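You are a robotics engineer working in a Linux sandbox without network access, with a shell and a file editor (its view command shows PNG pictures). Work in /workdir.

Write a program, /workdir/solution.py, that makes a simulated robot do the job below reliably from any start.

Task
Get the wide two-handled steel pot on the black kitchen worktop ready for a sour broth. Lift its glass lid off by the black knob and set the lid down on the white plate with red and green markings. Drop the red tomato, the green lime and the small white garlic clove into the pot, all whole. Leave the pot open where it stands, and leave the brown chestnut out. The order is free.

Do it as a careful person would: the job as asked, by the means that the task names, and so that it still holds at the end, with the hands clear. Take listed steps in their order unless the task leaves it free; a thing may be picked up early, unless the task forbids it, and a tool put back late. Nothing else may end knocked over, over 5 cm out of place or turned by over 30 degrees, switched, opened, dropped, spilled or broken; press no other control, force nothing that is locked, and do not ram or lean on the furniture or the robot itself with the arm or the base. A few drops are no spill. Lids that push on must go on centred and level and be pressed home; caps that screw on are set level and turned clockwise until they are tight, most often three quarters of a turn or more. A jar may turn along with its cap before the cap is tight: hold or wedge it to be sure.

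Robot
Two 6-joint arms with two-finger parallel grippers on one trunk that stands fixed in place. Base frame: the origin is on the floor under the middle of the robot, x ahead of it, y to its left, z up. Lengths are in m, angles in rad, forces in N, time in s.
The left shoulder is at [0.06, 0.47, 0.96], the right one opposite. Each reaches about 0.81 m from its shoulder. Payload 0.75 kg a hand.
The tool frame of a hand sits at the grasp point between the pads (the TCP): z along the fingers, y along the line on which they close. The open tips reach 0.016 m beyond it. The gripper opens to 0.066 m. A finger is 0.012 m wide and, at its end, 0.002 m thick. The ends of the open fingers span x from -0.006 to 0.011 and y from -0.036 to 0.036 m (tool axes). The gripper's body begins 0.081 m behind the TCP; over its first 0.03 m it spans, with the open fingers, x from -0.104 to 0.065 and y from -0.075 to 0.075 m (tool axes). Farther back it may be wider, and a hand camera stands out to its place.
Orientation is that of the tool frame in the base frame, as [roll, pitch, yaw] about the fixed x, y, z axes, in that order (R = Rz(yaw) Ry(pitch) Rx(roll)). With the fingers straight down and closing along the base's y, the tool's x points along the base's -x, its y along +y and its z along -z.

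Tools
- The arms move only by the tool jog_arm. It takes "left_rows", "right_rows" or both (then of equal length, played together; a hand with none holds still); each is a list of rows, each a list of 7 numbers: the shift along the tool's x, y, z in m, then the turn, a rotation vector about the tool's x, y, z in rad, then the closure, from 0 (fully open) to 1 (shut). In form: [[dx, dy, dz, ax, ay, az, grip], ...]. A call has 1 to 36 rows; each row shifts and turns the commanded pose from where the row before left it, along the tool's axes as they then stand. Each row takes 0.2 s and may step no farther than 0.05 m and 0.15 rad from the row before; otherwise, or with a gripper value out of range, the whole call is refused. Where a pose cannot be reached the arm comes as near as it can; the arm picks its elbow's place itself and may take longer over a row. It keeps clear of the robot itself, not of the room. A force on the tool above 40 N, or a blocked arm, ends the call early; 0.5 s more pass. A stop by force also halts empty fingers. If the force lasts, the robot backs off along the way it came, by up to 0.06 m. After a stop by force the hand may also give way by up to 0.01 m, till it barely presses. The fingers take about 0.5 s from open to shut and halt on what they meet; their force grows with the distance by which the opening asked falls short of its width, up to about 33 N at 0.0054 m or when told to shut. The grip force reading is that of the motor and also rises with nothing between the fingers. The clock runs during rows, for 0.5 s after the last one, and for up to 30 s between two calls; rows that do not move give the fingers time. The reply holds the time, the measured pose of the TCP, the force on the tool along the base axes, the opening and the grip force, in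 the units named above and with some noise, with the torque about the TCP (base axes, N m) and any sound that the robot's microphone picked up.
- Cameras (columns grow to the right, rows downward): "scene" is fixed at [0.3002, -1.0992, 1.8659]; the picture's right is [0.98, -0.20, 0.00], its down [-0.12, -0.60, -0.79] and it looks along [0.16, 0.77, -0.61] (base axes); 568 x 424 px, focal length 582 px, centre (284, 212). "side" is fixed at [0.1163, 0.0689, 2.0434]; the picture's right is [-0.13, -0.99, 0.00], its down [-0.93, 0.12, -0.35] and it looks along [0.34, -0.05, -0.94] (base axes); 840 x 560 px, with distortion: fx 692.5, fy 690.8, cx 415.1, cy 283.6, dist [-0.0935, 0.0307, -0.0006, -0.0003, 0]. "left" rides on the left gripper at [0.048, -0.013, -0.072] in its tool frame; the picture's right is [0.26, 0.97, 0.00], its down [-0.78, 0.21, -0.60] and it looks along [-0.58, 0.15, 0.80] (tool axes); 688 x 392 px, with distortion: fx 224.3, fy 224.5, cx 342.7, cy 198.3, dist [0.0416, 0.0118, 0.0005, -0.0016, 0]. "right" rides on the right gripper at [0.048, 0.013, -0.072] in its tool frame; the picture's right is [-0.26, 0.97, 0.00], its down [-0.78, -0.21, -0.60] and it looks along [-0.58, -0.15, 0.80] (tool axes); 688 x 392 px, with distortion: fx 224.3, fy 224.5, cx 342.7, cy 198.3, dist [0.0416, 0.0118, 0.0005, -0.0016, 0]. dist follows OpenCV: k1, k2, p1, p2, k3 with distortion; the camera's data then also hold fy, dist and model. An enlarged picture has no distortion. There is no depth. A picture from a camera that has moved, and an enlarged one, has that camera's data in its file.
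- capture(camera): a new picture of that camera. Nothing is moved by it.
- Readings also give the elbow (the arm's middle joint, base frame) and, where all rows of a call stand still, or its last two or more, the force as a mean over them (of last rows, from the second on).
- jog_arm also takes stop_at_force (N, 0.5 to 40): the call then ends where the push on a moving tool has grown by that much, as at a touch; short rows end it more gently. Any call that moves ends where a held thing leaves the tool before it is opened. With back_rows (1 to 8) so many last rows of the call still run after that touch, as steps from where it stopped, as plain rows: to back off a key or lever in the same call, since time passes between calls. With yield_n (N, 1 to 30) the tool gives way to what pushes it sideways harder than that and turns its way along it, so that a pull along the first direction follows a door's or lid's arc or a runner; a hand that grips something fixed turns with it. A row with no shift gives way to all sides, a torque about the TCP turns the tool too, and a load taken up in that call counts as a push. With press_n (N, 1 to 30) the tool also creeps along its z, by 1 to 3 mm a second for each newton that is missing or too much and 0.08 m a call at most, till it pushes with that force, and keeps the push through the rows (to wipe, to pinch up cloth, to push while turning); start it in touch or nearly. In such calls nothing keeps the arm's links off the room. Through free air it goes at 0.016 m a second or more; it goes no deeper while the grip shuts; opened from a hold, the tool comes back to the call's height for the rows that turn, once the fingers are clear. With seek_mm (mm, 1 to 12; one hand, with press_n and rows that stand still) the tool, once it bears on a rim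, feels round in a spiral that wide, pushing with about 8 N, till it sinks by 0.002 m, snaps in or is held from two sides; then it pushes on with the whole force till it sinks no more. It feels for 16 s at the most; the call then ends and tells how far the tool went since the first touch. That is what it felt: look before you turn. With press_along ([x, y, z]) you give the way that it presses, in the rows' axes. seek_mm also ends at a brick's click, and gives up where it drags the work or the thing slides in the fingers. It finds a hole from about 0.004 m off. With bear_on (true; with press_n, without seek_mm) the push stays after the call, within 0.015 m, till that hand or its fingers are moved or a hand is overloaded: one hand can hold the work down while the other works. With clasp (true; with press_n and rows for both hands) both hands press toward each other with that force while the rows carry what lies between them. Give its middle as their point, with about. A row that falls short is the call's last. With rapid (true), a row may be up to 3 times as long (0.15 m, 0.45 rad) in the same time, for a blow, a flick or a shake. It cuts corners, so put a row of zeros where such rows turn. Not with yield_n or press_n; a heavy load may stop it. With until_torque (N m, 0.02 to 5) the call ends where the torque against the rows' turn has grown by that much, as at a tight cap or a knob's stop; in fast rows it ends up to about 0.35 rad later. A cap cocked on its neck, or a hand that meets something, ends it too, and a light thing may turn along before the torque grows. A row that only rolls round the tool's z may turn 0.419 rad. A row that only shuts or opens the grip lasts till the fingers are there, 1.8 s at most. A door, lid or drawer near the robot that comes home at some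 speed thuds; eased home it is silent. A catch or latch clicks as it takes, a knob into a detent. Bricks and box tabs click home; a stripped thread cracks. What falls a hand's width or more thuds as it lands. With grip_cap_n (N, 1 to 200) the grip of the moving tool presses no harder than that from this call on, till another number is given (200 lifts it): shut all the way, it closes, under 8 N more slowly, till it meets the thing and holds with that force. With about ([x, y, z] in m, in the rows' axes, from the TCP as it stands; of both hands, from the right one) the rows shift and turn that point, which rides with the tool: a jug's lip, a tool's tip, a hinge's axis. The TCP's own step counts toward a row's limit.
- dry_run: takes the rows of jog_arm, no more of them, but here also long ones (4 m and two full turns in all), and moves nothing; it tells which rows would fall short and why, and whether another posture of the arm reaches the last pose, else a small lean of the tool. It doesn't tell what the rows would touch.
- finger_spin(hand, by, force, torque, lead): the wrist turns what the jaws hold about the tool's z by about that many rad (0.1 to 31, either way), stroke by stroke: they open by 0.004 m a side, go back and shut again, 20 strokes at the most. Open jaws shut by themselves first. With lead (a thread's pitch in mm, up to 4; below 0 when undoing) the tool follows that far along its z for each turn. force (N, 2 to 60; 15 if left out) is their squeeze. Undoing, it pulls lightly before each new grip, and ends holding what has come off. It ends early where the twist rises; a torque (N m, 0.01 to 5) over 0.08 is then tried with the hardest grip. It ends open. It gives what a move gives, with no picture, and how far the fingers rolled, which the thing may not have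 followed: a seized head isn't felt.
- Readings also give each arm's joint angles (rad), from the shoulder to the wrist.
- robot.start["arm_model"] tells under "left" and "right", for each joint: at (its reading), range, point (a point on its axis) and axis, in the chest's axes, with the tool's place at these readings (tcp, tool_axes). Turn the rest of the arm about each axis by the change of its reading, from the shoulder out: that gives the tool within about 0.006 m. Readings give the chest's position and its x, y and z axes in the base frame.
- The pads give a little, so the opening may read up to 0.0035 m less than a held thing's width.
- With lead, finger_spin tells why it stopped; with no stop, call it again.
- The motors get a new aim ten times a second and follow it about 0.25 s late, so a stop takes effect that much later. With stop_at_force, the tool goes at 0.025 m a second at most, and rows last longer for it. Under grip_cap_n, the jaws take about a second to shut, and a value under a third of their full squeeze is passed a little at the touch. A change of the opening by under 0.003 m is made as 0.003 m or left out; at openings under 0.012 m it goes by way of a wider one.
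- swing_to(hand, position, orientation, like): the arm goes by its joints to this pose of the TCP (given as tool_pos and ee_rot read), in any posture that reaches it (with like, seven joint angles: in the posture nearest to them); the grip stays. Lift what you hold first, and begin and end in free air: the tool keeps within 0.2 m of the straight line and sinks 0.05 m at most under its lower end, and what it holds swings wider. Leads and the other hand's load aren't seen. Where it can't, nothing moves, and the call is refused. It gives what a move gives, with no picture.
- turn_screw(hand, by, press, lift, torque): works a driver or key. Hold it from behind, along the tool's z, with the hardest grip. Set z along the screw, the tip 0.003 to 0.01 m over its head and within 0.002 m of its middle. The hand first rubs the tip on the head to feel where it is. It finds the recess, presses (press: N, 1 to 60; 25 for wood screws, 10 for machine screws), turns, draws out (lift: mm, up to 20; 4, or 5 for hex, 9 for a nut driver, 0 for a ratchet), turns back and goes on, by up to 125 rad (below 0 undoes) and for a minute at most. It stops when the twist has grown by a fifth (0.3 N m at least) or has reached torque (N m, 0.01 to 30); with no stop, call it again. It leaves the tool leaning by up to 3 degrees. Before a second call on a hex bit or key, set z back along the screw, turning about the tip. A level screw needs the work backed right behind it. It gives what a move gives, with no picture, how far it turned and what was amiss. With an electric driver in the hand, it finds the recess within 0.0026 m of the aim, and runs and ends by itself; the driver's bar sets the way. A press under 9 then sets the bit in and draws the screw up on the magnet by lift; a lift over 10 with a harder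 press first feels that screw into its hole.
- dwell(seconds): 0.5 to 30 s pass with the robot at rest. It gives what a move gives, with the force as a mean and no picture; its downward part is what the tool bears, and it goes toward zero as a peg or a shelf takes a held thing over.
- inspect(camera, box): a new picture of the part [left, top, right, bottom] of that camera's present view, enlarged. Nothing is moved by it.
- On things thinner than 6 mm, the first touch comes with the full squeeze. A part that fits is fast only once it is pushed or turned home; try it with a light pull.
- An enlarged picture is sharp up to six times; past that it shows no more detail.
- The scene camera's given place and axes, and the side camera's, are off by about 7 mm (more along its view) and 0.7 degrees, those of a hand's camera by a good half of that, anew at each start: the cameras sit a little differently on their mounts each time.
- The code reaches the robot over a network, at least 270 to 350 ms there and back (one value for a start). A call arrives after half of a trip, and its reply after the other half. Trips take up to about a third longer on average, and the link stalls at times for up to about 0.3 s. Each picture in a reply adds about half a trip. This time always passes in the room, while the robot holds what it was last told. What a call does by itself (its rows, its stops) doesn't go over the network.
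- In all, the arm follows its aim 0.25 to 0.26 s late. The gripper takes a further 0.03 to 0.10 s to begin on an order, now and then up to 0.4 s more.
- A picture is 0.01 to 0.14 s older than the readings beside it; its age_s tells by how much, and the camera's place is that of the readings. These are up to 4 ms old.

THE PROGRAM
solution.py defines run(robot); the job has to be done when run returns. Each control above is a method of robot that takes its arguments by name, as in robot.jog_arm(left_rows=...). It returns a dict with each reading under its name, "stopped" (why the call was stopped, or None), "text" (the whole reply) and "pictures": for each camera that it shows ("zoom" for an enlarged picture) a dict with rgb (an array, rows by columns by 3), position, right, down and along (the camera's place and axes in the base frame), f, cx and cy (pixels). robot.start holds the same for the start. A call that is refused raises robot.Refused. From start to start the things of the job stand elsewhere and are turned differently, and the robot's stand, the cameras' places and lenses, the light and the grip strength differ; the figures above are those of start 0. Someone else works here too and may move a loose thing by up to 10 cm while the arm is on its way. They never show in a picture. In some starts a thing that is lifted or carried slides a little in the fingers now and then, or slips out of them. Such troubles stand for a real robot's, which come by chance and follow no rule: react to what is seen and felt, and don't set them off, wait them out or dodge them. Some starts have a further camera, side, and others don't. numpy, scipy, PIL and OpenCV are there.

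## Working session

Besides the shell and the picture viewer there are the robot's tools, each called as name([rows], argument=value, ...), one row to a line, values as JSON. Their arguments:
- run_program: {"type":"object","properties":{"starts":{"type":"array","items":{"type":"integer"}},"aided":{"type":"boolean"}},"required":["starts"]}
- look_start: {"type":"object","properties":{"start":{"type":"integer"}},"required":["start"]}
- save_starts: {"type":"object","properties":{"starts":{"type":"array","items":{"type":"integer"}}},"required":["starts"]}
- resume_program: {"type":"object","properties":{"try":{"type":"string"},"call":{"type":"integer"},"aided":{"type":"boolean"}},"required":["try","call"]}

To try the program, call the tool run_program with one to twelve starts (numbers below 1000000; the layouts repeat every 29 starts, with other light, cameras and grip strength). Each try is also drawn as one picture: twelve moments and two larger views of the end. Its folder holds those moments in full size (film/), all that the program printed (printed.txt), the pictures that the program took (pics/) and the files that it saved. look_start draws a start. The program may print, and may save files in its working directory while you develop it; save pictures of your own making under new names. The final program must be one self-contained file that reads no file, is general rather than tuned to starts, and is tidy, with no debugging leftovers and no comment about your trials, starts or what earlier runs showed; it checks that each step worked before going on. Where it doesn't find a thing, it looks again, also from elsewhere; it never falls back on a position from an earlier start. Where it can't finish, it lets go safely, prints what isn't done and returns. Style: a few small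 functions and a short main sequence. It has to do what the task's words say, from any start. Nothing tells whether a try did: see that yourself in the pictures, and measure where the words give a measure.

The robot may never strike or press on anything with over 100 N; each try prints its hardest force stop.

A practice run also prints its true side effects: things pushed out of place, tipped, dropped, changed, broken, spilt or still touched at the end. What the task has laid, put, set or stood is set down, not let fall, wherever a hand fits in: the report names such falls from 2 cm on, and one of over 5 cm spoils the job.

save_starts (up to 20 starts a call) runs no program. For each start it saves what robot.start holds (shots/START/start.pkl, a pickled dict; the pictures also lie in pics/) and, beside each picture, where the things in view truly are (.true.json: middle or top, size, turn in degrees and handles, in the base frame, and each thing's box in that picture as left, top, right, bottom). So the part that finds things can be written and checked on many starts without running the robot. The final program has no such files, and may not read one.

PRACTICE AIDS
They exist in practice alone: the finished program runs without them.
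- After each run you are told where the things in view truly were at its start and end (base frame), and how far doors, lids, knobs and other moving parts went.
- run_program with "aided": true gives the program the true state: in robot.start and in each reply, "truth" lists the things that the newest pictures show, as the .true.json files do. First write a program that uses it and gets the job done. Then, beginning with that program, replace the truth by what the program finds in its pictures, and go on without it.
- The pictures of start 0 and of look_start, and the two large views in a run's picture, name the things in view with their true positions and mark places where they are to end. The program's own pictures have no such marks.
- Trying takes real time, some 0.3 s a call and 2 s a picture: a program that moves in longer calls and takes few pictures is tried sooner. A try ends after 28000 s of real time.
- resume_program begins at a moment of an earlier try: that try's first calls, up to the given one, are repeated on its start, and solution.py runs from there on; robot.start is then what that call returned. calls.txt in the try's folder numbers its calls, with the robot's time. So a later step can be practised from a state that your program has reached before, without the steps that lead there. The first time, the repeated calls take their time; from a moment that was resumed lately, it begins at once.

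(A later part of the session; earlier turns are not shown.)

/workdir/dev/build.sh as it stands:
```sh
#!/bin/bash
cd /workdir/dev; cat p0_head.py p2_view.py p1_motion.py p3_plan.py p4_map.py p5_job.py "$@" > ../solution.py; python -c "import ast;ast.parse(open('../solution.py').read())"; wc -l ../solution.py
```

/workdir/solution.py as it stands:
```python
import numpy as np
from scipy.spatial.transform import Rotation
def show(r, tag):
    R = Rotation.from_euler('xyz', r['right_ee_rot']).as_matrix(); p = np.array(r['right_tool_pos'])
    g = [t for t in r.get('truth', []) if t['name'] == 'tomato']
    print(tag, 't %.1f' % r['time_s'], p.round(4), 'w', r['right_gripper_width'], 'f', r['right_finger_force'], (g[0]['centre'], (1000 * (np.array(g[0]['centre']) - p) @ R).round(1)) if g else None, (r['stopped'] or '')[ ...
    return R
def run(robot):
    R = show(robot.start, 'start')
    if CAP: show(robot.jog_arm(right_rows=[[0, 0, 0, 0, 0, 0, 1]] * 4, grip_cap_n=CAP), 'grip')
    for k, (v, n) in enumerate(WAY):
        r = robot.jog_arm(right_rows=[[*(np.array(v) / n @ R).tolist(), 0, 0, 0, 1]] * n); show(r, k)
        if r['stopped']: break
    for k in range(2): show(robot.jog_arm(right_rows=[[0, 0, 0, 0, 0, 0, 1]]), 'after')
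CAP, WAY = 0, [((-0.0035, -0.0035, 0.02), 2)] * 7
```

```bash
cd /workdir/dev; ./build.sh; md5sum ../solution.py final_a.py; wc -l ../solution.py; cat ../solution.py | sed -n 1,400p
```

```text
751 ../solution.py
2fb8d7d13c0b97decf6e19eebc7afa97  ../solution.py
2fb8d7d13c0b97decf6e19eebc7afa97  final_a.py
751 ../solution.py
"""Lay the pot's lid on the plate, then drop the tomato, the lime and the garlic into the pot."""
import itertools
from collections import Counter, namedtuple

import cv2
import numpy as np
from scipy.spatial.transform import Rotation

UP, LEVEL = np.array([0.0, 0.0, 1.0]), np.array([1.0, 1.0, 0.0])
norm = np.linalg.norm

# The worktop and the sizes of the things, in metres.
TOP = 0.92
POT_RADIUS, POT_RIM = 0.095, TOP + 0.085
HANDLE_END, HANDLE_HALF, HANDLE_Z = 0.136, 0.033, TOP + 0.070
LID_RADIUS, KNOB_RADIUS = 0.097, 0.022
KNOB_ON_POT, KNOB_ON_PLATE = TOP + 0.132, TOP + 0.069
PLATE_RADIUS, PLATE_RIM = 0.1025, TOP + 0.022
RADIUS = {"tomato": 0.029, "lime": 0.029, "garlic": 0.009, "chestnut": 0.014}
HEIGHT = {"tomato": TOP + 0.023, "lime": TOP + 0.023, "garlic": TOP + 0.007, "chestnut": TOP + 0.009,
          "pot": POT_RIM, "plate": PLATE_RIM, "lid": KNOB_ON_POT}
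FOODS = ("tomato", "lime", "garlic")
CARRY, CLEAR = POT_RIM + 0.055, TOP + 0.20   # heights for a hand with a food and for an empty hand
HOVER = 0.12                                 # how far before a thing the hand first looks at it

# Where a thing is (the middle of a food or of the knob, the centre of a rim), its turn, and how well it was seen.
Thing = namedtuple("Thing", "place axes score", defaults=(np.eye(3), 0.0))


def turn(axes, angles):
    return Rotation.from_euler(axes, angles).as_matrix()


def unit(vectors):
    return vectors / norm(vectors, axis=-1, keepdims=True)


def bearing(vector):
    return np.arctan2(vector[1], vector[0])


def apart(a, b):
    return norm((a - b) * LEVEL)


def shifted(pose, shift):
    return pose[0] + shift, pose[1]


def lattice(*spans, step):
    """Points that fill a box, given by its (from, to) along each axis."""
    lines = [np.linspace(a, b, int(np.ceil((b - a) / step - 1e-6)) + 1) for a, b in spans]
    return np.stack(np.meshgrid(*lines), -1).reshape(-1, len(spans))


# ---------------------------------------------------------------- seeing

def lathe(*profile, stretch=1.0):
    """Points on a round body, from the (radius, height) pairs of its profile in mm."""
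    a = np.linspace(0, 2 * np.pi, 40, endpoint=False)
    return np.vstack([np.c_[stretch * r * np.cos(a), r * np.sin(a), 0 * a + z] for r, z in profile]) / 1000


def mostly(steps, axis):
    return np.maximum(steps, 0).mean(axis)


def either(steps, axis):
    return abs(steps).mean(axis)


OVAL = [(np.cos(a), np.sin(a)) for a in np.linspace(-1.4, 1.4, 9)]
CAP, CLOVE = lathe((7.5, -9), (21, -3.3), (19.5, 4.2)), lathe((4, -7), (9, -2), (8, 5), (2, 15))
# The convex parts of each thing: the shade in which a part stands out, the width of its edge,
# and whether the contrast counts along most of its outline, all round, or by how it varies.
PARTS = {
    "tomato": [(lathe((12, -23), (22, -17), (29, -1), (25.5, 14), (8, 22)), "red", 0, mostly)],
    "lime": [(lathe(*np.multiply(OVAL, (24.4, 23.6)), stretch=1.19), "green", 0, mostly)],
    "garlic": [(CLOVE, "white", 0, mostly), (CLOVE, "white", 0.008, np.min)],
    "clove": [(CLOVE, "light", 0, mostly)],
    "chestnut": [(lathe(*np.multiply(OVAL, (13, 9))), "brown", 0.007, np.mean)],
    "plate": [(lathe((102, 0)), "light", 0.005, mostly), (lathe((62, -8)), "tint", 0.02, np.std)],
    "lid": [(CAP, "dark", 0.006, np.mean), (lathe((95, -47)), "light", 0.007, mostly)],
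    "knob": [(CAP, "dark", 0, either), (lathe((7.5, -23.7), (7.5, -9)), "dark", 0, either)],
    "handles": [(lattice((-0.136, 0.136), (-0.033, 0.033), (-0.015, -0.015), step=0.3), "light", 0.003, mostly)],
    "pot": [(lathe((96, 0)), "light", 0.003, mostly), (lathe((88, 0)), "dark", 0.003, mostly)],
}
TURNS = {"lime": turn("z", np.radians(range(0, 180, 15))), "handles": turn("z", np.radians(range(0, 180, 5))),
         "clove": turn("ZY", np.radians([(0, 0)] + [(heading, 98) for heading in range(0, 360, 20)]))}
# The edges of an open finger that its hand's camera sees, in the tool's axes.
FINGER_EDGES = np.array([[(-8.6, 33, -24), (-1.4, 33, 16)], [(-1.4, 33, 16), (8.2, 33, 16)],
                         [(8.2, 35, 16), (14.6, 44.7, -12)]]) / 1000


class View:
    """A picture with its camera; shift corrects the camera's given place."""

    def __init__(self, picture, shift=0.0):
        self.origin = np.array(picture["position"]) + shift
        self.axes = np.array([picture["right"], picture["down"], picture["along"]])
        self.focal = np.array([picture["f"], picture.get("fy", picture["f"])])
        self.centre = np.array([picture["cx"], picture["cy"]])
        self.dist = picture.get("dist", np.zeros(5))
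        r, g, b = cv2.split(cv2.GaussianBlur(picture["rgb"].astype(np.float32), (0, 0), 0.7))
        least, most = (np.log(extreme([r, g, b], axis=0) + 15) for extreme in (np.min, np.max))
        shades = {"red": (r - np.maximum(g, b)) / 80, "green": (g - (r + b) / 2) / 40, "tint": (r - g) / 20,
                  "light": least, "dark": -most}
        # Each shade as it is measured inside and outside of an outline.
        self.shades = {name: (image, image) for name, image in shades.items()}
        self.shades.update(white=(least, most), brown=(np.minimum(r - g, 2 * g + 10 - r) / 20, abs(r - g) / 20))

    def pixels(self, points):
        x, y, z = np.moveaxis((points - self.origin) @ self.axes.T, -1, 0)
        x, y = np.clip([x, y] / np.maximum(z, 1e-3), -3, 3)
        (k1, k2, p1, p2, _), r2 = self.dist, x * x + y * y
        gain = 1 + k1 * r2 + k2 * r2 * r2 + 2 * (p1 * y + p2 * x)
        return np.stack([x * gain + p2 * r2, y * gain + p1 * r2], -1) * self.focal + self.centre

    def outline(self, body, place, count=36):
        """Points spread along the outline of a convex body at that place, and the way out at each."""
        flat = unit(place + body - self.origin) @ np.linalg.svd([place - self.origin])[2][1:].T
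        hull = cv2.convexHull((1000 * flat).astype(np.float32), returnPoints=False).ravel()
        hull = np.r_[hull, hull[0]]
        run = np.r_[0, np.cumsum(norm(np.diff(flat[hull], axis=0), axis=1))]
        points = np.array([np.interp(np.arange(count) * run[-1] / count, run, c) for c in body[hull].T]).T
        out = unit(np.cross(np.roll(points, -1, 0) - np.roll(points, 1, 0), place + points - self.origin))
        return points, out * np.sign(np.sum(out * (points - points.mean(0))))

    def steps(self, shade, points, out, places, edge):
        """For each place and point, how much more of the shade lies inside than outside, from -1 to 1."""
        edge = max(edge, 1.2 * norm(places.mean(0) - self.origin) / self.focal[0])
        inner, outer = (cv2.remap(image, self.pixels(places[:, None] + points + s * out).astype(np.float32),
                                  None, cv2.INTER_LINEAR, borderValue=np.nan)
                        for image, s in zip(self.shades[shade], (-edge, edge)))
        step = np.nan_to_num(inner - outer)
        return step / (abs(step) + 0.5)

    def match(self, name, places, axes, blur, handicaps):
        """The one of the places at which the thing's outline fits the picture best."""
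        scores = [pool(self.steps(shade, *self.outline(body @ axes.T, places.mean(0)), places, max(blur, edge)), 1)
                  for body, shade, edge, pool in PARTS[name]]
        score = (np.mean(scores, axis=0) + np.min(scores, axis=0)) / 2 - handicaps
        return Thing(places[score.argmax()], axes, score.max())

    def fit(self, name, guess, span, step, frame=np.eye(3)):
        """The thing's best fit within span of a guess along the frame's axes, found in ever finer steps."""
        place, span, turns = guess, np.array(span), TURNS.get(name, [np.eye(3)])[::4]
        while step > 0.0003:
            places = place + lattice(*zip(-span, span), step=step) @ frame
            handicaps = 3 * ((places - guess) @ frame[2]) ** 2
            thing = surest(self.match(name, places, axes, 0.8 * step, handicaps) for axes in turns)
            place, span, step, turns = thing.place, np.minimum(span, 2 * step), step / 2, TURNS.get(name, turns)
        return thing

    def fit_close(self, name, guess, span):
        """The same for a thing near the camera. Its distance shows only in its size, so there the guess counts too."""
        frame = np.linalg.svd([guess - self.origin])[2][::-1] * [[1], [1], [3]]
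        return self.fit(name, guess, (span, span, min(span / 2, 0.014)), min(span / 9, 0.003), frame)

    def front_edge(self):
        """How far ahead of the robot the dark worktop begins."""
        places = lattice((0.4, 0.62), (0, 0), (TOP, TOP), step=0.002)
        line = lattice((0, 0), (-0.3, 0.45), (0, 0), step=0.01)
        return places[self.steps("dark", line, np.array([-1, 0, 0]), places, 0.006).mean(1).argmax(), 0]


def surest(things):
    return max(things, key=lambda thing: thing.score, default=None)


def camera_shift(picture, pose):
    """How far a hand camera truly sits from its given place, in the tool's axes, judged by the open fingers."""
    view, (place, axes), shift = View(picture), pose, np.zeros(3)
    edges = np.vstack([FINGER_EDGES, FINGER_EDGES * [1, -1, 1]]) @ axes.T + place
    points = np.vstack([np.linspace(a, b, 12) for a, b in edges])
    out = unit(np.cross(np.repeat(edges[:, 1] - edges[:, 0], 12, axis=0), points - view.origin))
    for span, step in ((0.014, 0.001), (0.0015, 0.0003)):
        shifts = shift + lattice(*[(-span, span)] * 3, step=step)
        steps = view.steps("dark", points - place, out, place - shifts @ axes.T, 0.0007)
        shift = shifts[either(steps, 1).argmax()]
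    return shift


# ---------------------------------------------------------------- the arms

# How far the soft joints come to rest from their command: by the arm's weight, and by friction either way.
SAG = np.array([0.0, 0.019, 0.004, 0.0, 0.0, 0.0])
FRICTION = np.array([0.003, 0.020, 0.010, 0.006, 0.006, 0.005])


class Trouble(Exception):
    """A step did not go as planned."""


class Arm:
    """One arm: its kinematics, its latest readings and its moves. A pose is (place, axes)."""

    def __init__(self, robot, side):
        self.robot, self.side, self.grip, self.holds = robot, side, 0.0, None
        model = robot.start["arm_model"][side]
        chain = np.array([model["point"][1], model["point"][3], model["point"][5], model["tcp"]])
        self.shoulder = chain[0] + robot.start["chest position"]
        self.upper, self.fore, self.hand = norm(np.diff(chain, axis=0), axis=1)
        self.offset = np.zeros(3)              # of its readings from what the fixed cameras see
        self.camera_shift = np.zeros(3)
        self.margin = 0.0                      # more room for a hand that has been held up
        self.sag, self.way = SAG, np.zeros(6)  # how far each joint lags, and which way it last turned
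        self.read(robot.start)
        self.aim = self.pose

    def read(self, reply):
        self.pose = (reply[self.side + "_tool_pos"] - self.offset, turn("xyz", reply[self.side + "_ee_rot"]))
        self.width, self.stopped = reply[self.side + "_gripper_width"], reply["stopped"]

    def picture(self):
        return self.robot.capture(camera=self.side)["pictures"][self.side]

    def view(self):
        return View(self.picture(), self.pose[1] @ self.camera_shift - self.offset)

    def allow_for(self, error):
        """From now on allow for the hand finding things that far from where the fixed cameras see them."""
        self.offset, self.shoulder = self.offset + error, self.shoulder - error
        self.pose, self.aim = shifted(self.pose, -error), shifted(self.aim, -error)

    def axes_for(self, place, tilt, swing=0.0, roll=0.0):
        """Tool axes with the fingers tilted from straight down, away from the shoulder."""
        return turn("ZYZ", np.transpose([bearing(place - self.shoulder) + swing, np.pi - tilt, roll]))

    def joints(self, pose):
        """Bearing, upper arm's lean, elbow's bend and the three wrist angles of a pose."""
        place, axes = pose
        x, y, z = wrist = place - self.hand * axes[:, 2] - self.shoulder
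        cos = (wrist @ wrist - self.upper ** 2 - self.fore ** 2) / (2 * self.upper * self.fore)
        bend = np.arccos(np.clip(cos, -1, 1))
        lean = np.arctan2(np.hypot(x, y), z) - np.arctan2(np.sin(bend), self.upper / self.fore + np.cos(bend))
        m = turn("ZY", [bearing(wrist), lean + bend]).T @ axes
        return np.array([bearing(wrist), lean, bend, bearing(m[:, 2]),
                         np.arccos(np.clip(m[2, 2], -1, 1)), np.arctan2(m[2, 1], -m[2, 0])])

    def pose_at(self, q):
        fore = turn("ZY", [q[0], q[1] + q[2]])
        axes = fore @ turn("ZYZ", q[3:])
        elbow = self.shoulder + self.upper * turn("ZY", q[:2])[:, 2]
        return elbow + self.fore * fore[:, 2] + self.hand * axes[:, 2], axes

    def slack(self, pose):
        """How much farther the arm could stretch in that pose."""
        return self.upper + self.fore - norm(pose[0] - self.hand * pose[1][:, 2] - self.shoulder)

    def reaches(self, pose, slack=0.006):
        """With that much slack, within the joints' ranges, and with the wrist not straight."""
        _, lean, bend, twist, pitch, spin = self.joints(pose)
        in_range = lean < 1.38 and bend < 2.6 and abs(twist) < 2.3 and 0.2 < pitch < 2.1 and abs(spin) < 2.6
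        return in_range and self.slack(pose) > slack

    def at_height(self, pose, z):
        """The pose moved to that height, and drawn toward the shoulder where the arm would be stretched."""
        place, axes = pose[0] * LEVEL + z * UP, pose[1]
        while self.slack((place, axes)) < 0.024:
            place = place + 0.002 * unit((self.shoulder - place) * LEVEL)
        return place, axes

    def path(self, pose, step):
        """Joint angles along the way to the pose, which is straight unless the hand has to turn."""
        start, goal = self.joints(self.pose), self.joints(pose)
        count = int(max(norm(pose[0] - self.pose[0]) / step, abs(goal - start).max() / 0.09)) + 2
        if not np.allclose(pose[1], self.pose[1], atol=0.08):
            return np.linspace(start, goal, count)
        return [start] + [self.joints((place, pose[1])) for place in np.linspace(self.pose[0], pose[0], count)[1:]]

    def rows(self, path):
        """The rows that take the arm along the path, leading each joint by as much as it lags."""
        rows = []
        for before, q in zip(path, path[1:]):
            self.way = np.where(abs(q - before) > 0.001, np.sign(q - before), self.way)
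            (place, axes), self.aim = self.aim, self.pose_at(q - self.sag + FRICTION * self.way)
            spin = Rotation.from_matrix(axes.T @ self.aim[1]).as_rotvec()
            parts = int(max(norm(self.aim[0] - place) / 0.048, norm(spin) / 0.14)) + 1
            for part in range(parts):
                turned = axes @ Rotation.from_rotvec(spin * part / parts).as_matrix()
                rows.append([*((self.aim[0] - place) @ turned / parts).tolist(), *(spin / parts).tolist(), self.grip])
        return rows

    def jog(self, rows, **options):
        """Play the rows. After a stop the robot's command is where the arm then stood."""
        for first in range(0, len(rows), 36):
            try:
                self.read(self.robot.jog_arm(**{self.side + "_rows": rows[first:first + 36]}, **options))
            except self.robot.Refused as refusal:
                self.stopped = f"refused: {refusal}"
            if self.stopped:
                self.aim, self.sag, self.way = self.pose_at(self.joints(self.pose) - SAG), SAG, np.zeros(6)
                break

    def move(self, pose, step=0.03):
        """Go to the pose. Friction alone can stop a stretched arm, so a stop gets more and slower tries."""
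        for _ in range(5):
            self.jog(self.rows(self.path(pose, step)))
            if self.holds and self.width < 0.008:
                raise Trouble(f"the {self.holds} slipped out of the fingers")
            if not self.stopped:
                lag = self.joints(self.pose) - self.joints(self.aim) + FRICTION * self.way
                self.sag = np.clip(lag, SAG - 0.06, SAG + 0.06)
                return
            step = min(step, 0.015)
        raise Trouble(f"the {self.side} arm was stopped: {self.stopped}")

    def settle(self, pose, step=0.015, within=0.002):
        """Go to the pose and make up for what is still missing."""
        for _ in range(3):
            self.move(pose, step)
            if norm(self.pose[0] - pose[0]) < within:
                break

    def travel(self, pose, z):
        """Go to the pose by way of that height."""
        if self.pose[0][2] < z - 0.01:
            self.move(self.at_height(self.pose, z), 0.02)
        if pose[0][2] < z - 0.01:
            self.move(self.at_height(pose, z))
        self.move(pose, 0.03)

    def stand(self, inward=0.0, reach=0.32, tilt=0.9):
        """Go to a place high over the worktop's front edge, turned inward by that angle."""
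        place = self.shoulder + turn("z", -np.sign(self.shoulder[1]) * inward) @ [reach, 0, 0.21]
        if norm(place - self.pose[0]) > 0.04 or not np.allclose(self.axes_for(place, tilt), self.pose[1], atol=0.2):
            self.travel((place, self.axes_for(place, tilt)), CLEAR)
            self.sag = SAG

    def set_grip(self, closure, **options):
        self.grip = closure
        self.jog([[0, 0, 0, 0, 0, 0, closure]] * 4, **options)


# ---------------------------------------------------------------- room for the hand

def both_sides(x, y, z):
    points = lattice(x, y, z, step=0.016)
    return np.vstack([points, points * [1, -1, 1]])


FINGERTIPS = both_sides((-0.002, 0.008), (0.033, 0.038), (-0.004, 0.016))
HAND = np.vstack([both_sides((-0.012, 0.016), (0.033, 0.048), (-0.030, -0.022)),       # fingers
                  both_sides((-0.024, 0.024), (0.033, 0.058), (-0.066, -0.045)),
                  both_sides((-0.022, 0.022), (0.008, 0.075), (-0.100, -0.068)),       # rail
                  both_sides((0.043, 0.061), (0.008, 0.024), (-0.088, -0.070)),        # camera
                  both_sides((-0.115, -0.070), (0.008, 0.022), (-0.125, -0.094)),      # bracket
                  both_sides((-0.036, 0.036), (0.012, 0.036), (-0.200, -0.110))[::3]])  # wrist
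PADS = np.array([0.003, 0.0, 0.0])

# Which arm takes which thing in which pose, and where it sets it down; with no goal it drops it into the pot.
Plan = namedtuple("Plan", "cost arm name grasp goal", defaults=(None,) * 4)
NO_PLAN = Plan(np.inf)


def outside(*overhangs):
    """Distance to a block, from how far a point lies beyond each of its pairs of faces."""
    overhangs = np.array(overhangs)
    return norm(np.maximum(overhangs, 0), axis=0) + np.minimum(overhangs.max(axis=0), 0)


def gaps(points, things):
    """How far each point is from the nearest of the things."""
    z, found = points[:, 2], [np.full(len(points), 0.2)]
    for name, thing in things.items():
        x, y, height = ((points - thing.place) @ thing.axes).T
        radius = np.hypot(x, y)
        if name == "pot":
            found.append(outside(abs(radius - POT_RADIUS + 0.002) - 0.002, z - POT_RIM))
            found.append(outside(POT_RADIUS - abs(x), abs(x) - HANDLE_END, abs(y) - HANDLE_HALF,
                                 abs(z - HANDLE_Z) - 0.006))
        elif name == "lid":
            found.append(outside(radius - LID_RADIUS, height + 0.024 + 0.02 * (radius / LID_RADIUS) ** 2))
            found.append(outside(radius - KNOB_RADIUS, height - 0.006))
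        elif name == "plate":
            found.append(outside(radius - PLATE_RADIUS, z - PLATE_RIM))
        else:
            found.append(np.hypot(radius, height) - RADIUS[name])
    return np.min(found, axis=0)


def room(poses, things):
    """The least gap between the hand and the things over those poses; it may come a little nearer to the worktop."""
    body, tips = (np.vstack([place + points @ axes.T for place, axes in poses]) for points in (HAND, FINGERTIPS))
    return min(gaps(np.vstack([body, tips]), things).min(), body[:, 2].min() - TOP + 0.005)


def without(things, name):
    return {other: thing for other, thing in things.items() if other != name}


def backed(pose, distance, name=None):
    """The pose drawn back along the fingers; from the lid on the level, where its knob shows against the wall."""
    return pose[0] - distance * unit(pose[1][:, 2] * (LEVEL if name == "lid" else 1)), pose[1]


def lift_height(pose):
    return max(CARRY, pose[0][2] + 0.04)
```

```bash
cd /workdir/dev; sed -n 400,760p ../solution.py
```

```text
def room_at(arm, name, pose, things):
    """The room that the hand has on its way down to that grasp of a thing, and up from it."""
    hover = backed(pose, HOVER, name)
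    corners = arm.at_height(hover, CLEAR), hover, pose, arm.at_height(pose, lift_height(pose))
    way = [(place, pose[1]) for a, b in zip(corners, corners[1:]) for place in np.linspace(a[0], b[0], 5)[1:]]
    return room(way, without(things, name))


def risk(arm, pose, gap=np.inf):
    """What it costs that the arm is stretched in the pose, or that the hand has little room."""
    slack, spare = arm.slack(pose), gap - arm.margin
    tight = np.maximum(0, [0.03 - slack, 0.014 - slack, 0.022 - spare, 0.008 - spare]) @ [40, 300, 150, 600]
    return tight if gap > 0 and slack > -0.02 else np.inf


def grasps(arm, name, thing):
    """Ways to hold a thing, as (cost, pose), from the plainest on; a big one may be taken short of its middle."""
    tilts = range(58, 70, 2) if name == "lid" else (25, 32, 39, 45, 50, 55, 60, 63)
    rolls, shorts = (range(-45, 46, 15), (0, 0.005, 0.01)) if name in ("tomato", "lime") else ([0], [0])
    ways = itertools.product(np.radians(tilts), np.radians(range(-60, 61, 6)), np.radians(rolls), shorts)
    tilt, swing, roll, short = np.transpose([way for way in ways if abs(np.sin(way[0]) * np.sin(way[2])) < 0.3])
    axes = arm.axes_for(thing.place, tilt, swing, roll)
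    cost = 1.5 * abs(tilt - 0.58) + 0.5 * abs(swing) + 0.4 * abs(roll) + 2 * abs(axes[:, 2, 1]) + 13000 * short ** 2
    if name == "lime":
        cost, short = cost + 0.9 * (axes[:, :, 1] @ thing.axes[:, 0]) ** 2, short - 0.003
    too_low = (TOP + 0.002 - thing.place[2] - (axes[:, 2] @ (FINGERTIPS - PADS).T).min(1)) / np.cos(tilt)
    places = thing.place - axes @ PADS - np.maximum(too_low, short)[:, None] * axes[:, :, 2]
    return [(cost[i], (places[i], axes[i])) for i in cost.argsort()]


def carried(arm, name, grasp, place, goal):
    """The pose that brings what was grasped at that place upright to the goal; a food with the arm behind it."""
    swung = turn("z", 0 if name == "lid" else bearing(goal - arm.shoulder) - bearing(grasp[1][:, 2]))
    return goal + swung @ (grasp[0] - place), swung @ grasp[1]


def plan_grasp(arm, name, things, goal, limit):
    """The best way under that cost for this arm to take a thing, and to set it down at the goal if there is one."""
    best, others = NO_PLAN, without(things, name)
    for cost, grasp in grasps(arm, name, things[name]):
        if cost + risk(arm, grasp) >= limit:
            continue
        ends = [grasp] if goal is None else [grasp, carried(arm, name, grasp, things[name].place, goal)]
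        if (cost + sum(risk(arm, end, room([end], others)) for end in ends) < limit
                and all(arm.reaches(end, -0.02) for end in ends) and arm.reaches(backed(grasp, HOVER, name))):
            cost += sum(risk(arm, end, room_at(arm, name, end, things)) for end in ends)
            if cost < limit:
                best, limit = Plan(cost, arm, name, grasp, goal), cost
    return best


def plan_drop(arm, name, things, taken=(), slack=0.012):
    """The pose that holds a food low over the pot, beside the places taken in it; None if it is out of reach."""
    pot, best = things["pot"].place, (np.inf, None)
    widest = min(0.05, POT_RADIUS - RADIUS[name] - 0.024)
    shifts = lattice((-0.02, widest), (-0.03, 0.03), (0, 0.05), step=0.011) @ turn("z", bearing(arm.shoulder - pot)).T
    for place, tilt in itertools.product(pot + shifts, np.radians([15, 25, 35, 45, 55, 62, 68, 74])):
        crowding = sum(max(0, 0.04 - apart(place, other)) for other in taken)
        cost = 25 * place[2] + 8 * apart(place, pot) + 30 * crowding + 0.1 * tilt
        if cost < best[0] and apart(place, pot) < widest + 0.001:
            pose = place, arm.axes_for(place, tilt)
            if cost + risk(arm, pose) < best[0] and arm.reaches(pose, slack):
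                way = [(place, pose[1]) for place in np.linspace(place, arm.at_height(pose, CARRY)[0], 3)]
                if room(way, without(things, name)) > 0.018:
                    best = cost + risk(arm, pose), pose
    return best[1]


def plan_relay(arm, other, name, things, front, limit):
    """The best way to set a food down, clear of the worktop's front edge, where the other arm can take it on."""
    best = NO_PLAN
    for x, y in itertools.product((0.06, 0.04), (0.02, 0, 0.04, -0.02, 0.06, -0.04, 0.08, -0.06, 0.1)):
        spot, cost = np.array([front + x, y, HEIGHT[name]]), 1.6 - 15 * x
        cost += plan_grasp(other, name, things | {name: Thing(spot)}, None, limit - cost).cost
        if cost < limit and (plan := plan_grasp(arm, name, things, spot, limit - cost)).arm:
            best, limit = plan._replace(cost=cost + plan.cost), cost + plan.cost
    return best


# ---------------------------------------------------------------- keeping track of the things

# The least score that counts as seeing a thing, and the step of the first search for it.
SURE = {"lid": 0.33, "plate": 0.37, "pot": 0.25, "tomato": 0.33, "lime": 0.35, "garlic": 0.5, "chestnut": 0.6}
STEP = {"lid": 0.005, "plate": 0.008, "pot": 0.004, "tomato": 0.008, "lime": 0.008, "garlic": 0.004, "chestnut": 0.006}
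# A sighting this near to another thing is a part of that thing.
NEVER_NEAR = {"plate": {"pot": 0.17}, "garlic": {"plate": 0.11},
              "chestnut": {"pot": 0.13, "plate": 0.11, "garlic": 0.02}}


class Worktop:
    """The things as they were last seen, and the cameras that watch them."""

    def __init__(self, robot, arms):
        self.robot, self.arms = robot, arms
        self.shifts = {camera: np.zeros(3) for camera in ("side", "scene") if camera in robot.start["pictures"]}
        self.things, self.in_pot, self.doubts, self.front, self.lid_laid = {}, {}, [], None, False

    def views(self):
        return [View(self.robot.capture(camera=camera)["pictures"][camera], shift)
                for camera, shift in self.shifts.items()]

    def distance(self, name, place):
        return apart(place, self.things[name].place) if name in self.things else np.inf

    def doubts_on(self, name, place):
        """How often the hand has not found the thing at that place."""
        return sum(other == name and apart(place, spot) < 0.04 for other, spot in self.doubts)

    def trust(self, name, thing):
        """By how much a sighting is better than needed; less where the hand has looked in vain."""
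        x, y, _ = place = thing.place
        too_near = any(self.distance(other, place) < least for other, least in NEVER_NEAR.get(name, {}).items())
        if too_near or not -0.02 < x - self.front < 0.3 or abs(y) > 0.6:
            return -1
        doubts = self.doubts_on(name, place) + (name in self.in_pot and self.distance("pot", place) > POT_RADIUS)
        return thing.score - SURE[name] - 0.07 * doubts

    def sight(self, name, views, z, near):
        """The thing at that height, near where it was last seen or else anywhere on the worktop."""
        tiles = [(self.front + 0.14, y) for y in np.arange(-0.525, 0.6, 0.15)]
        if near:
            tiles = self.things[name].place[:2] + np.array([(0, 0), (0, -0.1), (0, 0.1)])
        found = [view.fit(name, np.array([x, y, z]), (0.155, 0.075, 0), STEP[name]) for view in views for x, y in tiles]
        best = max(found, key=lambda thing: self.trust(name, thing))
        return best if self.trust(name, best) > 0 else None

    def update(self, name, views, near=False):
        """Look for a thing in the views, unless the lid covers it. The shut pot goes by its lid."""
        if self.covered(name) or name == "pot" and name not in self.things:
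            return
        thing = self.sight(name, views, HEIGHT[name], near or name == "pot")
        off_pot = self.distance("pot", thing.place) if thing else np.nan
        if name == "lid" and 0.12 < off_pot < np.inf:
            thing = self.sight(name, views, KNOB_ON_PLATE, near)
        elif name in ("lid", "pot") and off_pot > 0.01:
            rim = thing.place * LEVEL + POT_RIM * UP
            self.things["pot"] = surest(view.fit("handles", rim, (0, 0, 0), 0.001) for view in views)
        if name in FOODS and off_pot < POT_RADIUS:
            self.in_pot[name] = thing.place
            self.things.pop(name, None)
        elif thing and name != "pot":
            self.things[name] = thing

    def survey(self, names, near=False):
        """Look for those things with the fixed cameras."""
        views = self.views()
        for name in names:
            self.update(name, views, near)

    def missing(self, name):
        return name not in self.things and name not in self.in_pot

    def search(self, name):
        """Look for a missing thing with each hand's camera from several places."""
        for arm in self.arms if name in FOODS else self.arms[::-1]:
            for inward, reach in ((0.1, 0.34), (0.6, 0.42), (0.9, 0.48)):
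                if self.missing(name):
                    arm.stand(inward, reach, 0.45)
                    self.update(name, [arm.view()])
            arm.stand()

    def get_bearings(self):
        """Find the worktop's edge, and make the scene camera agree with the nearer side camera on where the lid is."""
        views = self.views()
        self.front = views[0].front_edge()
        lids = [self.sight("lid", [view], KNOB_ON_POT, False) for view in views]
        if all(lids) and apart(lids[0].place, lids[-1].place) < 0.06:
            self.shifts["scene"] = lids[0].place - lids[-1].place

    def other(self, arm):
        return self.arms[arm is self.arms[0]]

    def covered(self, name, within=0.03):
        """Whether the lid lies on the pot or on the plate."""
        lid = self.things.get("lid")
        return name in ("pot", "plate") and lid is not None and self.distance(name, lid.place) < within

    def pot_open(self):
        return "pot" in self.things and "lid" in self.things and not self.covered("pot", 0.17)

    def lid_done(self):
        return self.lid_laid and self.covered("plate")

    def on_plate(self):
        return self.things["plate"].place * LEVEL + KNOB_ON_PLATE * UP


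# ---------------------------------------------------------------- the job

# For each thing to take: its shape seen from close by, the least score for that, the force that holds it,
# and its width. The foods are held lightly, since a hard squeeze shoots a round thing away when it slips.
TAKE = {"lid": ("knob", 0.3, 30, (0.034, 0.047)), "tomato": ("tomato", 0.25, 4, (0.040, 0.063)),
        "lime": ("lime", 0.27, 4, (0.038, 0.063)), "garlic": ("clove", 0.34, 3, (0.010, 0.025))}
TRIES = 8       # for each thing
MOVED = 0.025   # a thing found farther than this from its place is planned for anew


def look(top, arm, name, place, span, usual):
    """Find the thing with the hand's own camera, within span of its place, and set the arm's offset by it.

    An offset far from the usual one is believed only the second time: more likely the thing lies elsewhere.
    """
    shape, least = TAKE[name][:2]
    thing, again = arm.view().fit_close(shape, place, span), top.doubts_on(name, place)
    arm.allow_for(thing.place - place)
    surprise = (arm.offset - usual) * LEVEL
    if thing.score < least or norm(surprise) > MOVED and not again:
        if thing.score >= least:
            top.things[name] = thing._replace(place=place + surprise)
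        top.doubts.append((name, place))
        arm.allow_for(-arm.offset if again else usual - arm.offset)
        raise Trouble(f"the {name} is not where it was seen")


def pick(top, arm, name, grasp):
    """Close in on a thing by sight, grip it and lift it."""
    place, usual = top.things[name].place, arm.offset
    arm.travel(backed(grasp, HOVER, name), CLEAR)
    top.survey(list(top.things), near=True)
    if top.distance(name, place) > MOVED or room_at(arm, name, grasp, top.things) < -0.005:
        raise Trouble(f"the {name} or a thing beside it has been moved")
    del top.things[name]
    for span, distance in ((0.05, 0.06), (0.018, 0.033), (0.012, 0.0)):
        look(top, arm, name, place, span, usual)
        if not arm.reaches(grasp, 0.002):
            raise Trouble(f"the {name} lies farther off than it seemed")
        pose = backed(grasp, distance, name)
        arm.settle(pose, 0.01, 0.003 + 0.1 * distance)
        if norm(arm.pose[0] - pose[0]) > 0.012:
            arm.margin += 0.01
            raise Trouble(f"the hand is held up short of the {name}")
    force, (least, most) = TAKE[name][2:]
    for cap in (max(force, 10), force):
        arm.set_grip(1.0, grip_cap_n=cap)
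    if not least < arm.width < most:
        raise Trouble(f"the fingers missed the {name}")
    arm.holds = name
    arm.settle(arm.at_height(grasp, lift_height(grasp)), 0.012, 0.008)


def carry(top, arm, target, find_pose, z):
    """Carry the load at that height to above the pose for a target, which may be moved meanwhile; return the pose."""
    for _ in range(3):
        place, pose = top.things[target].place, find_pose()
        if pose:
            arm.move(arm.at_height(pose, z), 0.018)
            top.survey([target], near=True)
            if top.distance(target, place) < 0.015:
                return pose
    raise Trouble(f"there is no way to the {target} for the {arm.holds}")


def let_go(arm):
    arm.holds = None
    arm.set_grip(0.0)


def set_down(arm, pose):
    """Lower what the hand holds until it rests, let go, and lift the hand off."""
    arm.settle(shifted(pose, 0.02 * UP), within=0.005)
    for depth in (0.006, 0.012, 0.02):
        arm.move(shifted(pose, -depth * UP), 0.004)
        if arm.pose[0][2] > pose[0][2] - depth + 0.002:
            break
    let_go(arm)
    arm.move(arm.at_height(pose, lift_height(pose)), 0.015)


def move_thing(top, arm, name, grasp, goal):
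    """Lay the lid on the plate, drop a food into the pot, or set it down at a goal for the other arm."""
    place, z = top.things[name].place, lift_height(grasp)
    pick(top, arm, name, grasp)
    if name == "lid":
        set_down(arm, carry(top, arm, "plate", lambda: carried(arm, name, grasp, place, top.on_plate()), z))
        top.things[name], top.lid_laid = Thing(top.on_plate()), True
    elif goal is None:
        pose = carry(top, arm, "pot", lambda: plan_drop(arm, name, top.things, top.in_pot.values(), 0.009), z)
        arm.settle(pose, within=0.008)
        let_go(arm)
        top.in_pot[name] = pose[0]
        arm.move(arm.at_height(pose, z), 0.015)
    else:
        pose = carried(arm, name, grasp, place, goal)
        arm.move(arm.at_height(pose, z), 0.018)
        set_down(arm, pose)
        top.things[name] = Thing(goal)


def empty_hand(arm, grasp):
    """After trouble: put what is still held back where it was taken, or open the fingers."""
    if arm.holds and arm.width > 0.008:
        arm.travel(shifted(grasp, 0.02 * UP), lift_height(grasp))
        set_down(arm, grasp)
    elif arm.grip:
        let_go(arm)


def attempt(step, *args):
    try:
        step(*args)
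    except Trouble as trouble:
        print("Trouble:", trouble)


def choose(top, tries):
    """The best next step. Things near the pot come first, and an arm that has failed at a thing gives way."""
    things, best = top.things, NO_PLAN
    names = ["lid"] if "plate" in things and not top.lid_done() else []
    names += FOODS if top.pot_open() else []
    for name, arm in itertools.product([name for name in names if name in things and tries[name] < TRIES], top.arms):
        extra = 8 * top.distance("pot", things[name].place) + tries[name, arm]
        plan = plan_grasp(arm, name, things, top.on_plate() if name == "lid" else None, best.cost - extra)
        if plan.arm and name in FOODS and not plan_drop(arm, name, things):
            plan = plan_relay(arm, top.other(arm), name, things, top.front, best.cost - extra)
        if plan.arm:
            best = plan._replace(cost=plan.cost + extra)
    return best


def next_step(top, tries):
    """Look at the whole worktop and choose a step; with none left, search for what does not show."""
    top.survey(["lid", "plate", "pot", *FOODS, "chestnut"])
    plan = choose(top, tries)
    for name in ("lid", "plate", *FOODS):
        if not plan.arm and top.missing(name) and tries[name] < TRIES:
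            attempt(top.search, name)
            plan = choose(top, tries)
    return plan


def run(robot):
    arms, tries = (Arm(robot, "left"), Arm(robot, "right")), Counter()
    for arm in arms:
        attempt(arm.stand)
        arm.camera_shift = camera_shift(arm.picture(), arm.pose)
    top = Worktop(robot, arms)
    top.get_bearings()
    while True:
        _, arm, name, grasp, goal = next_step(top, tries)
        if not arm:
            break
        tries.update([name, (name, arm)])
        attempt(move_thing, top, arm, name, grasp, goal)
        attempt(empty_hand, arm, grasp)
        attempt(arm.stand)
    if not top.lid_done():
        print("Not done: the lid has not been set down on the plate.")
    for name in FOODS:
        if name in top.things or name not in top.in_pot:
            print(f"Not done: the {name} is not in the pot.")
```

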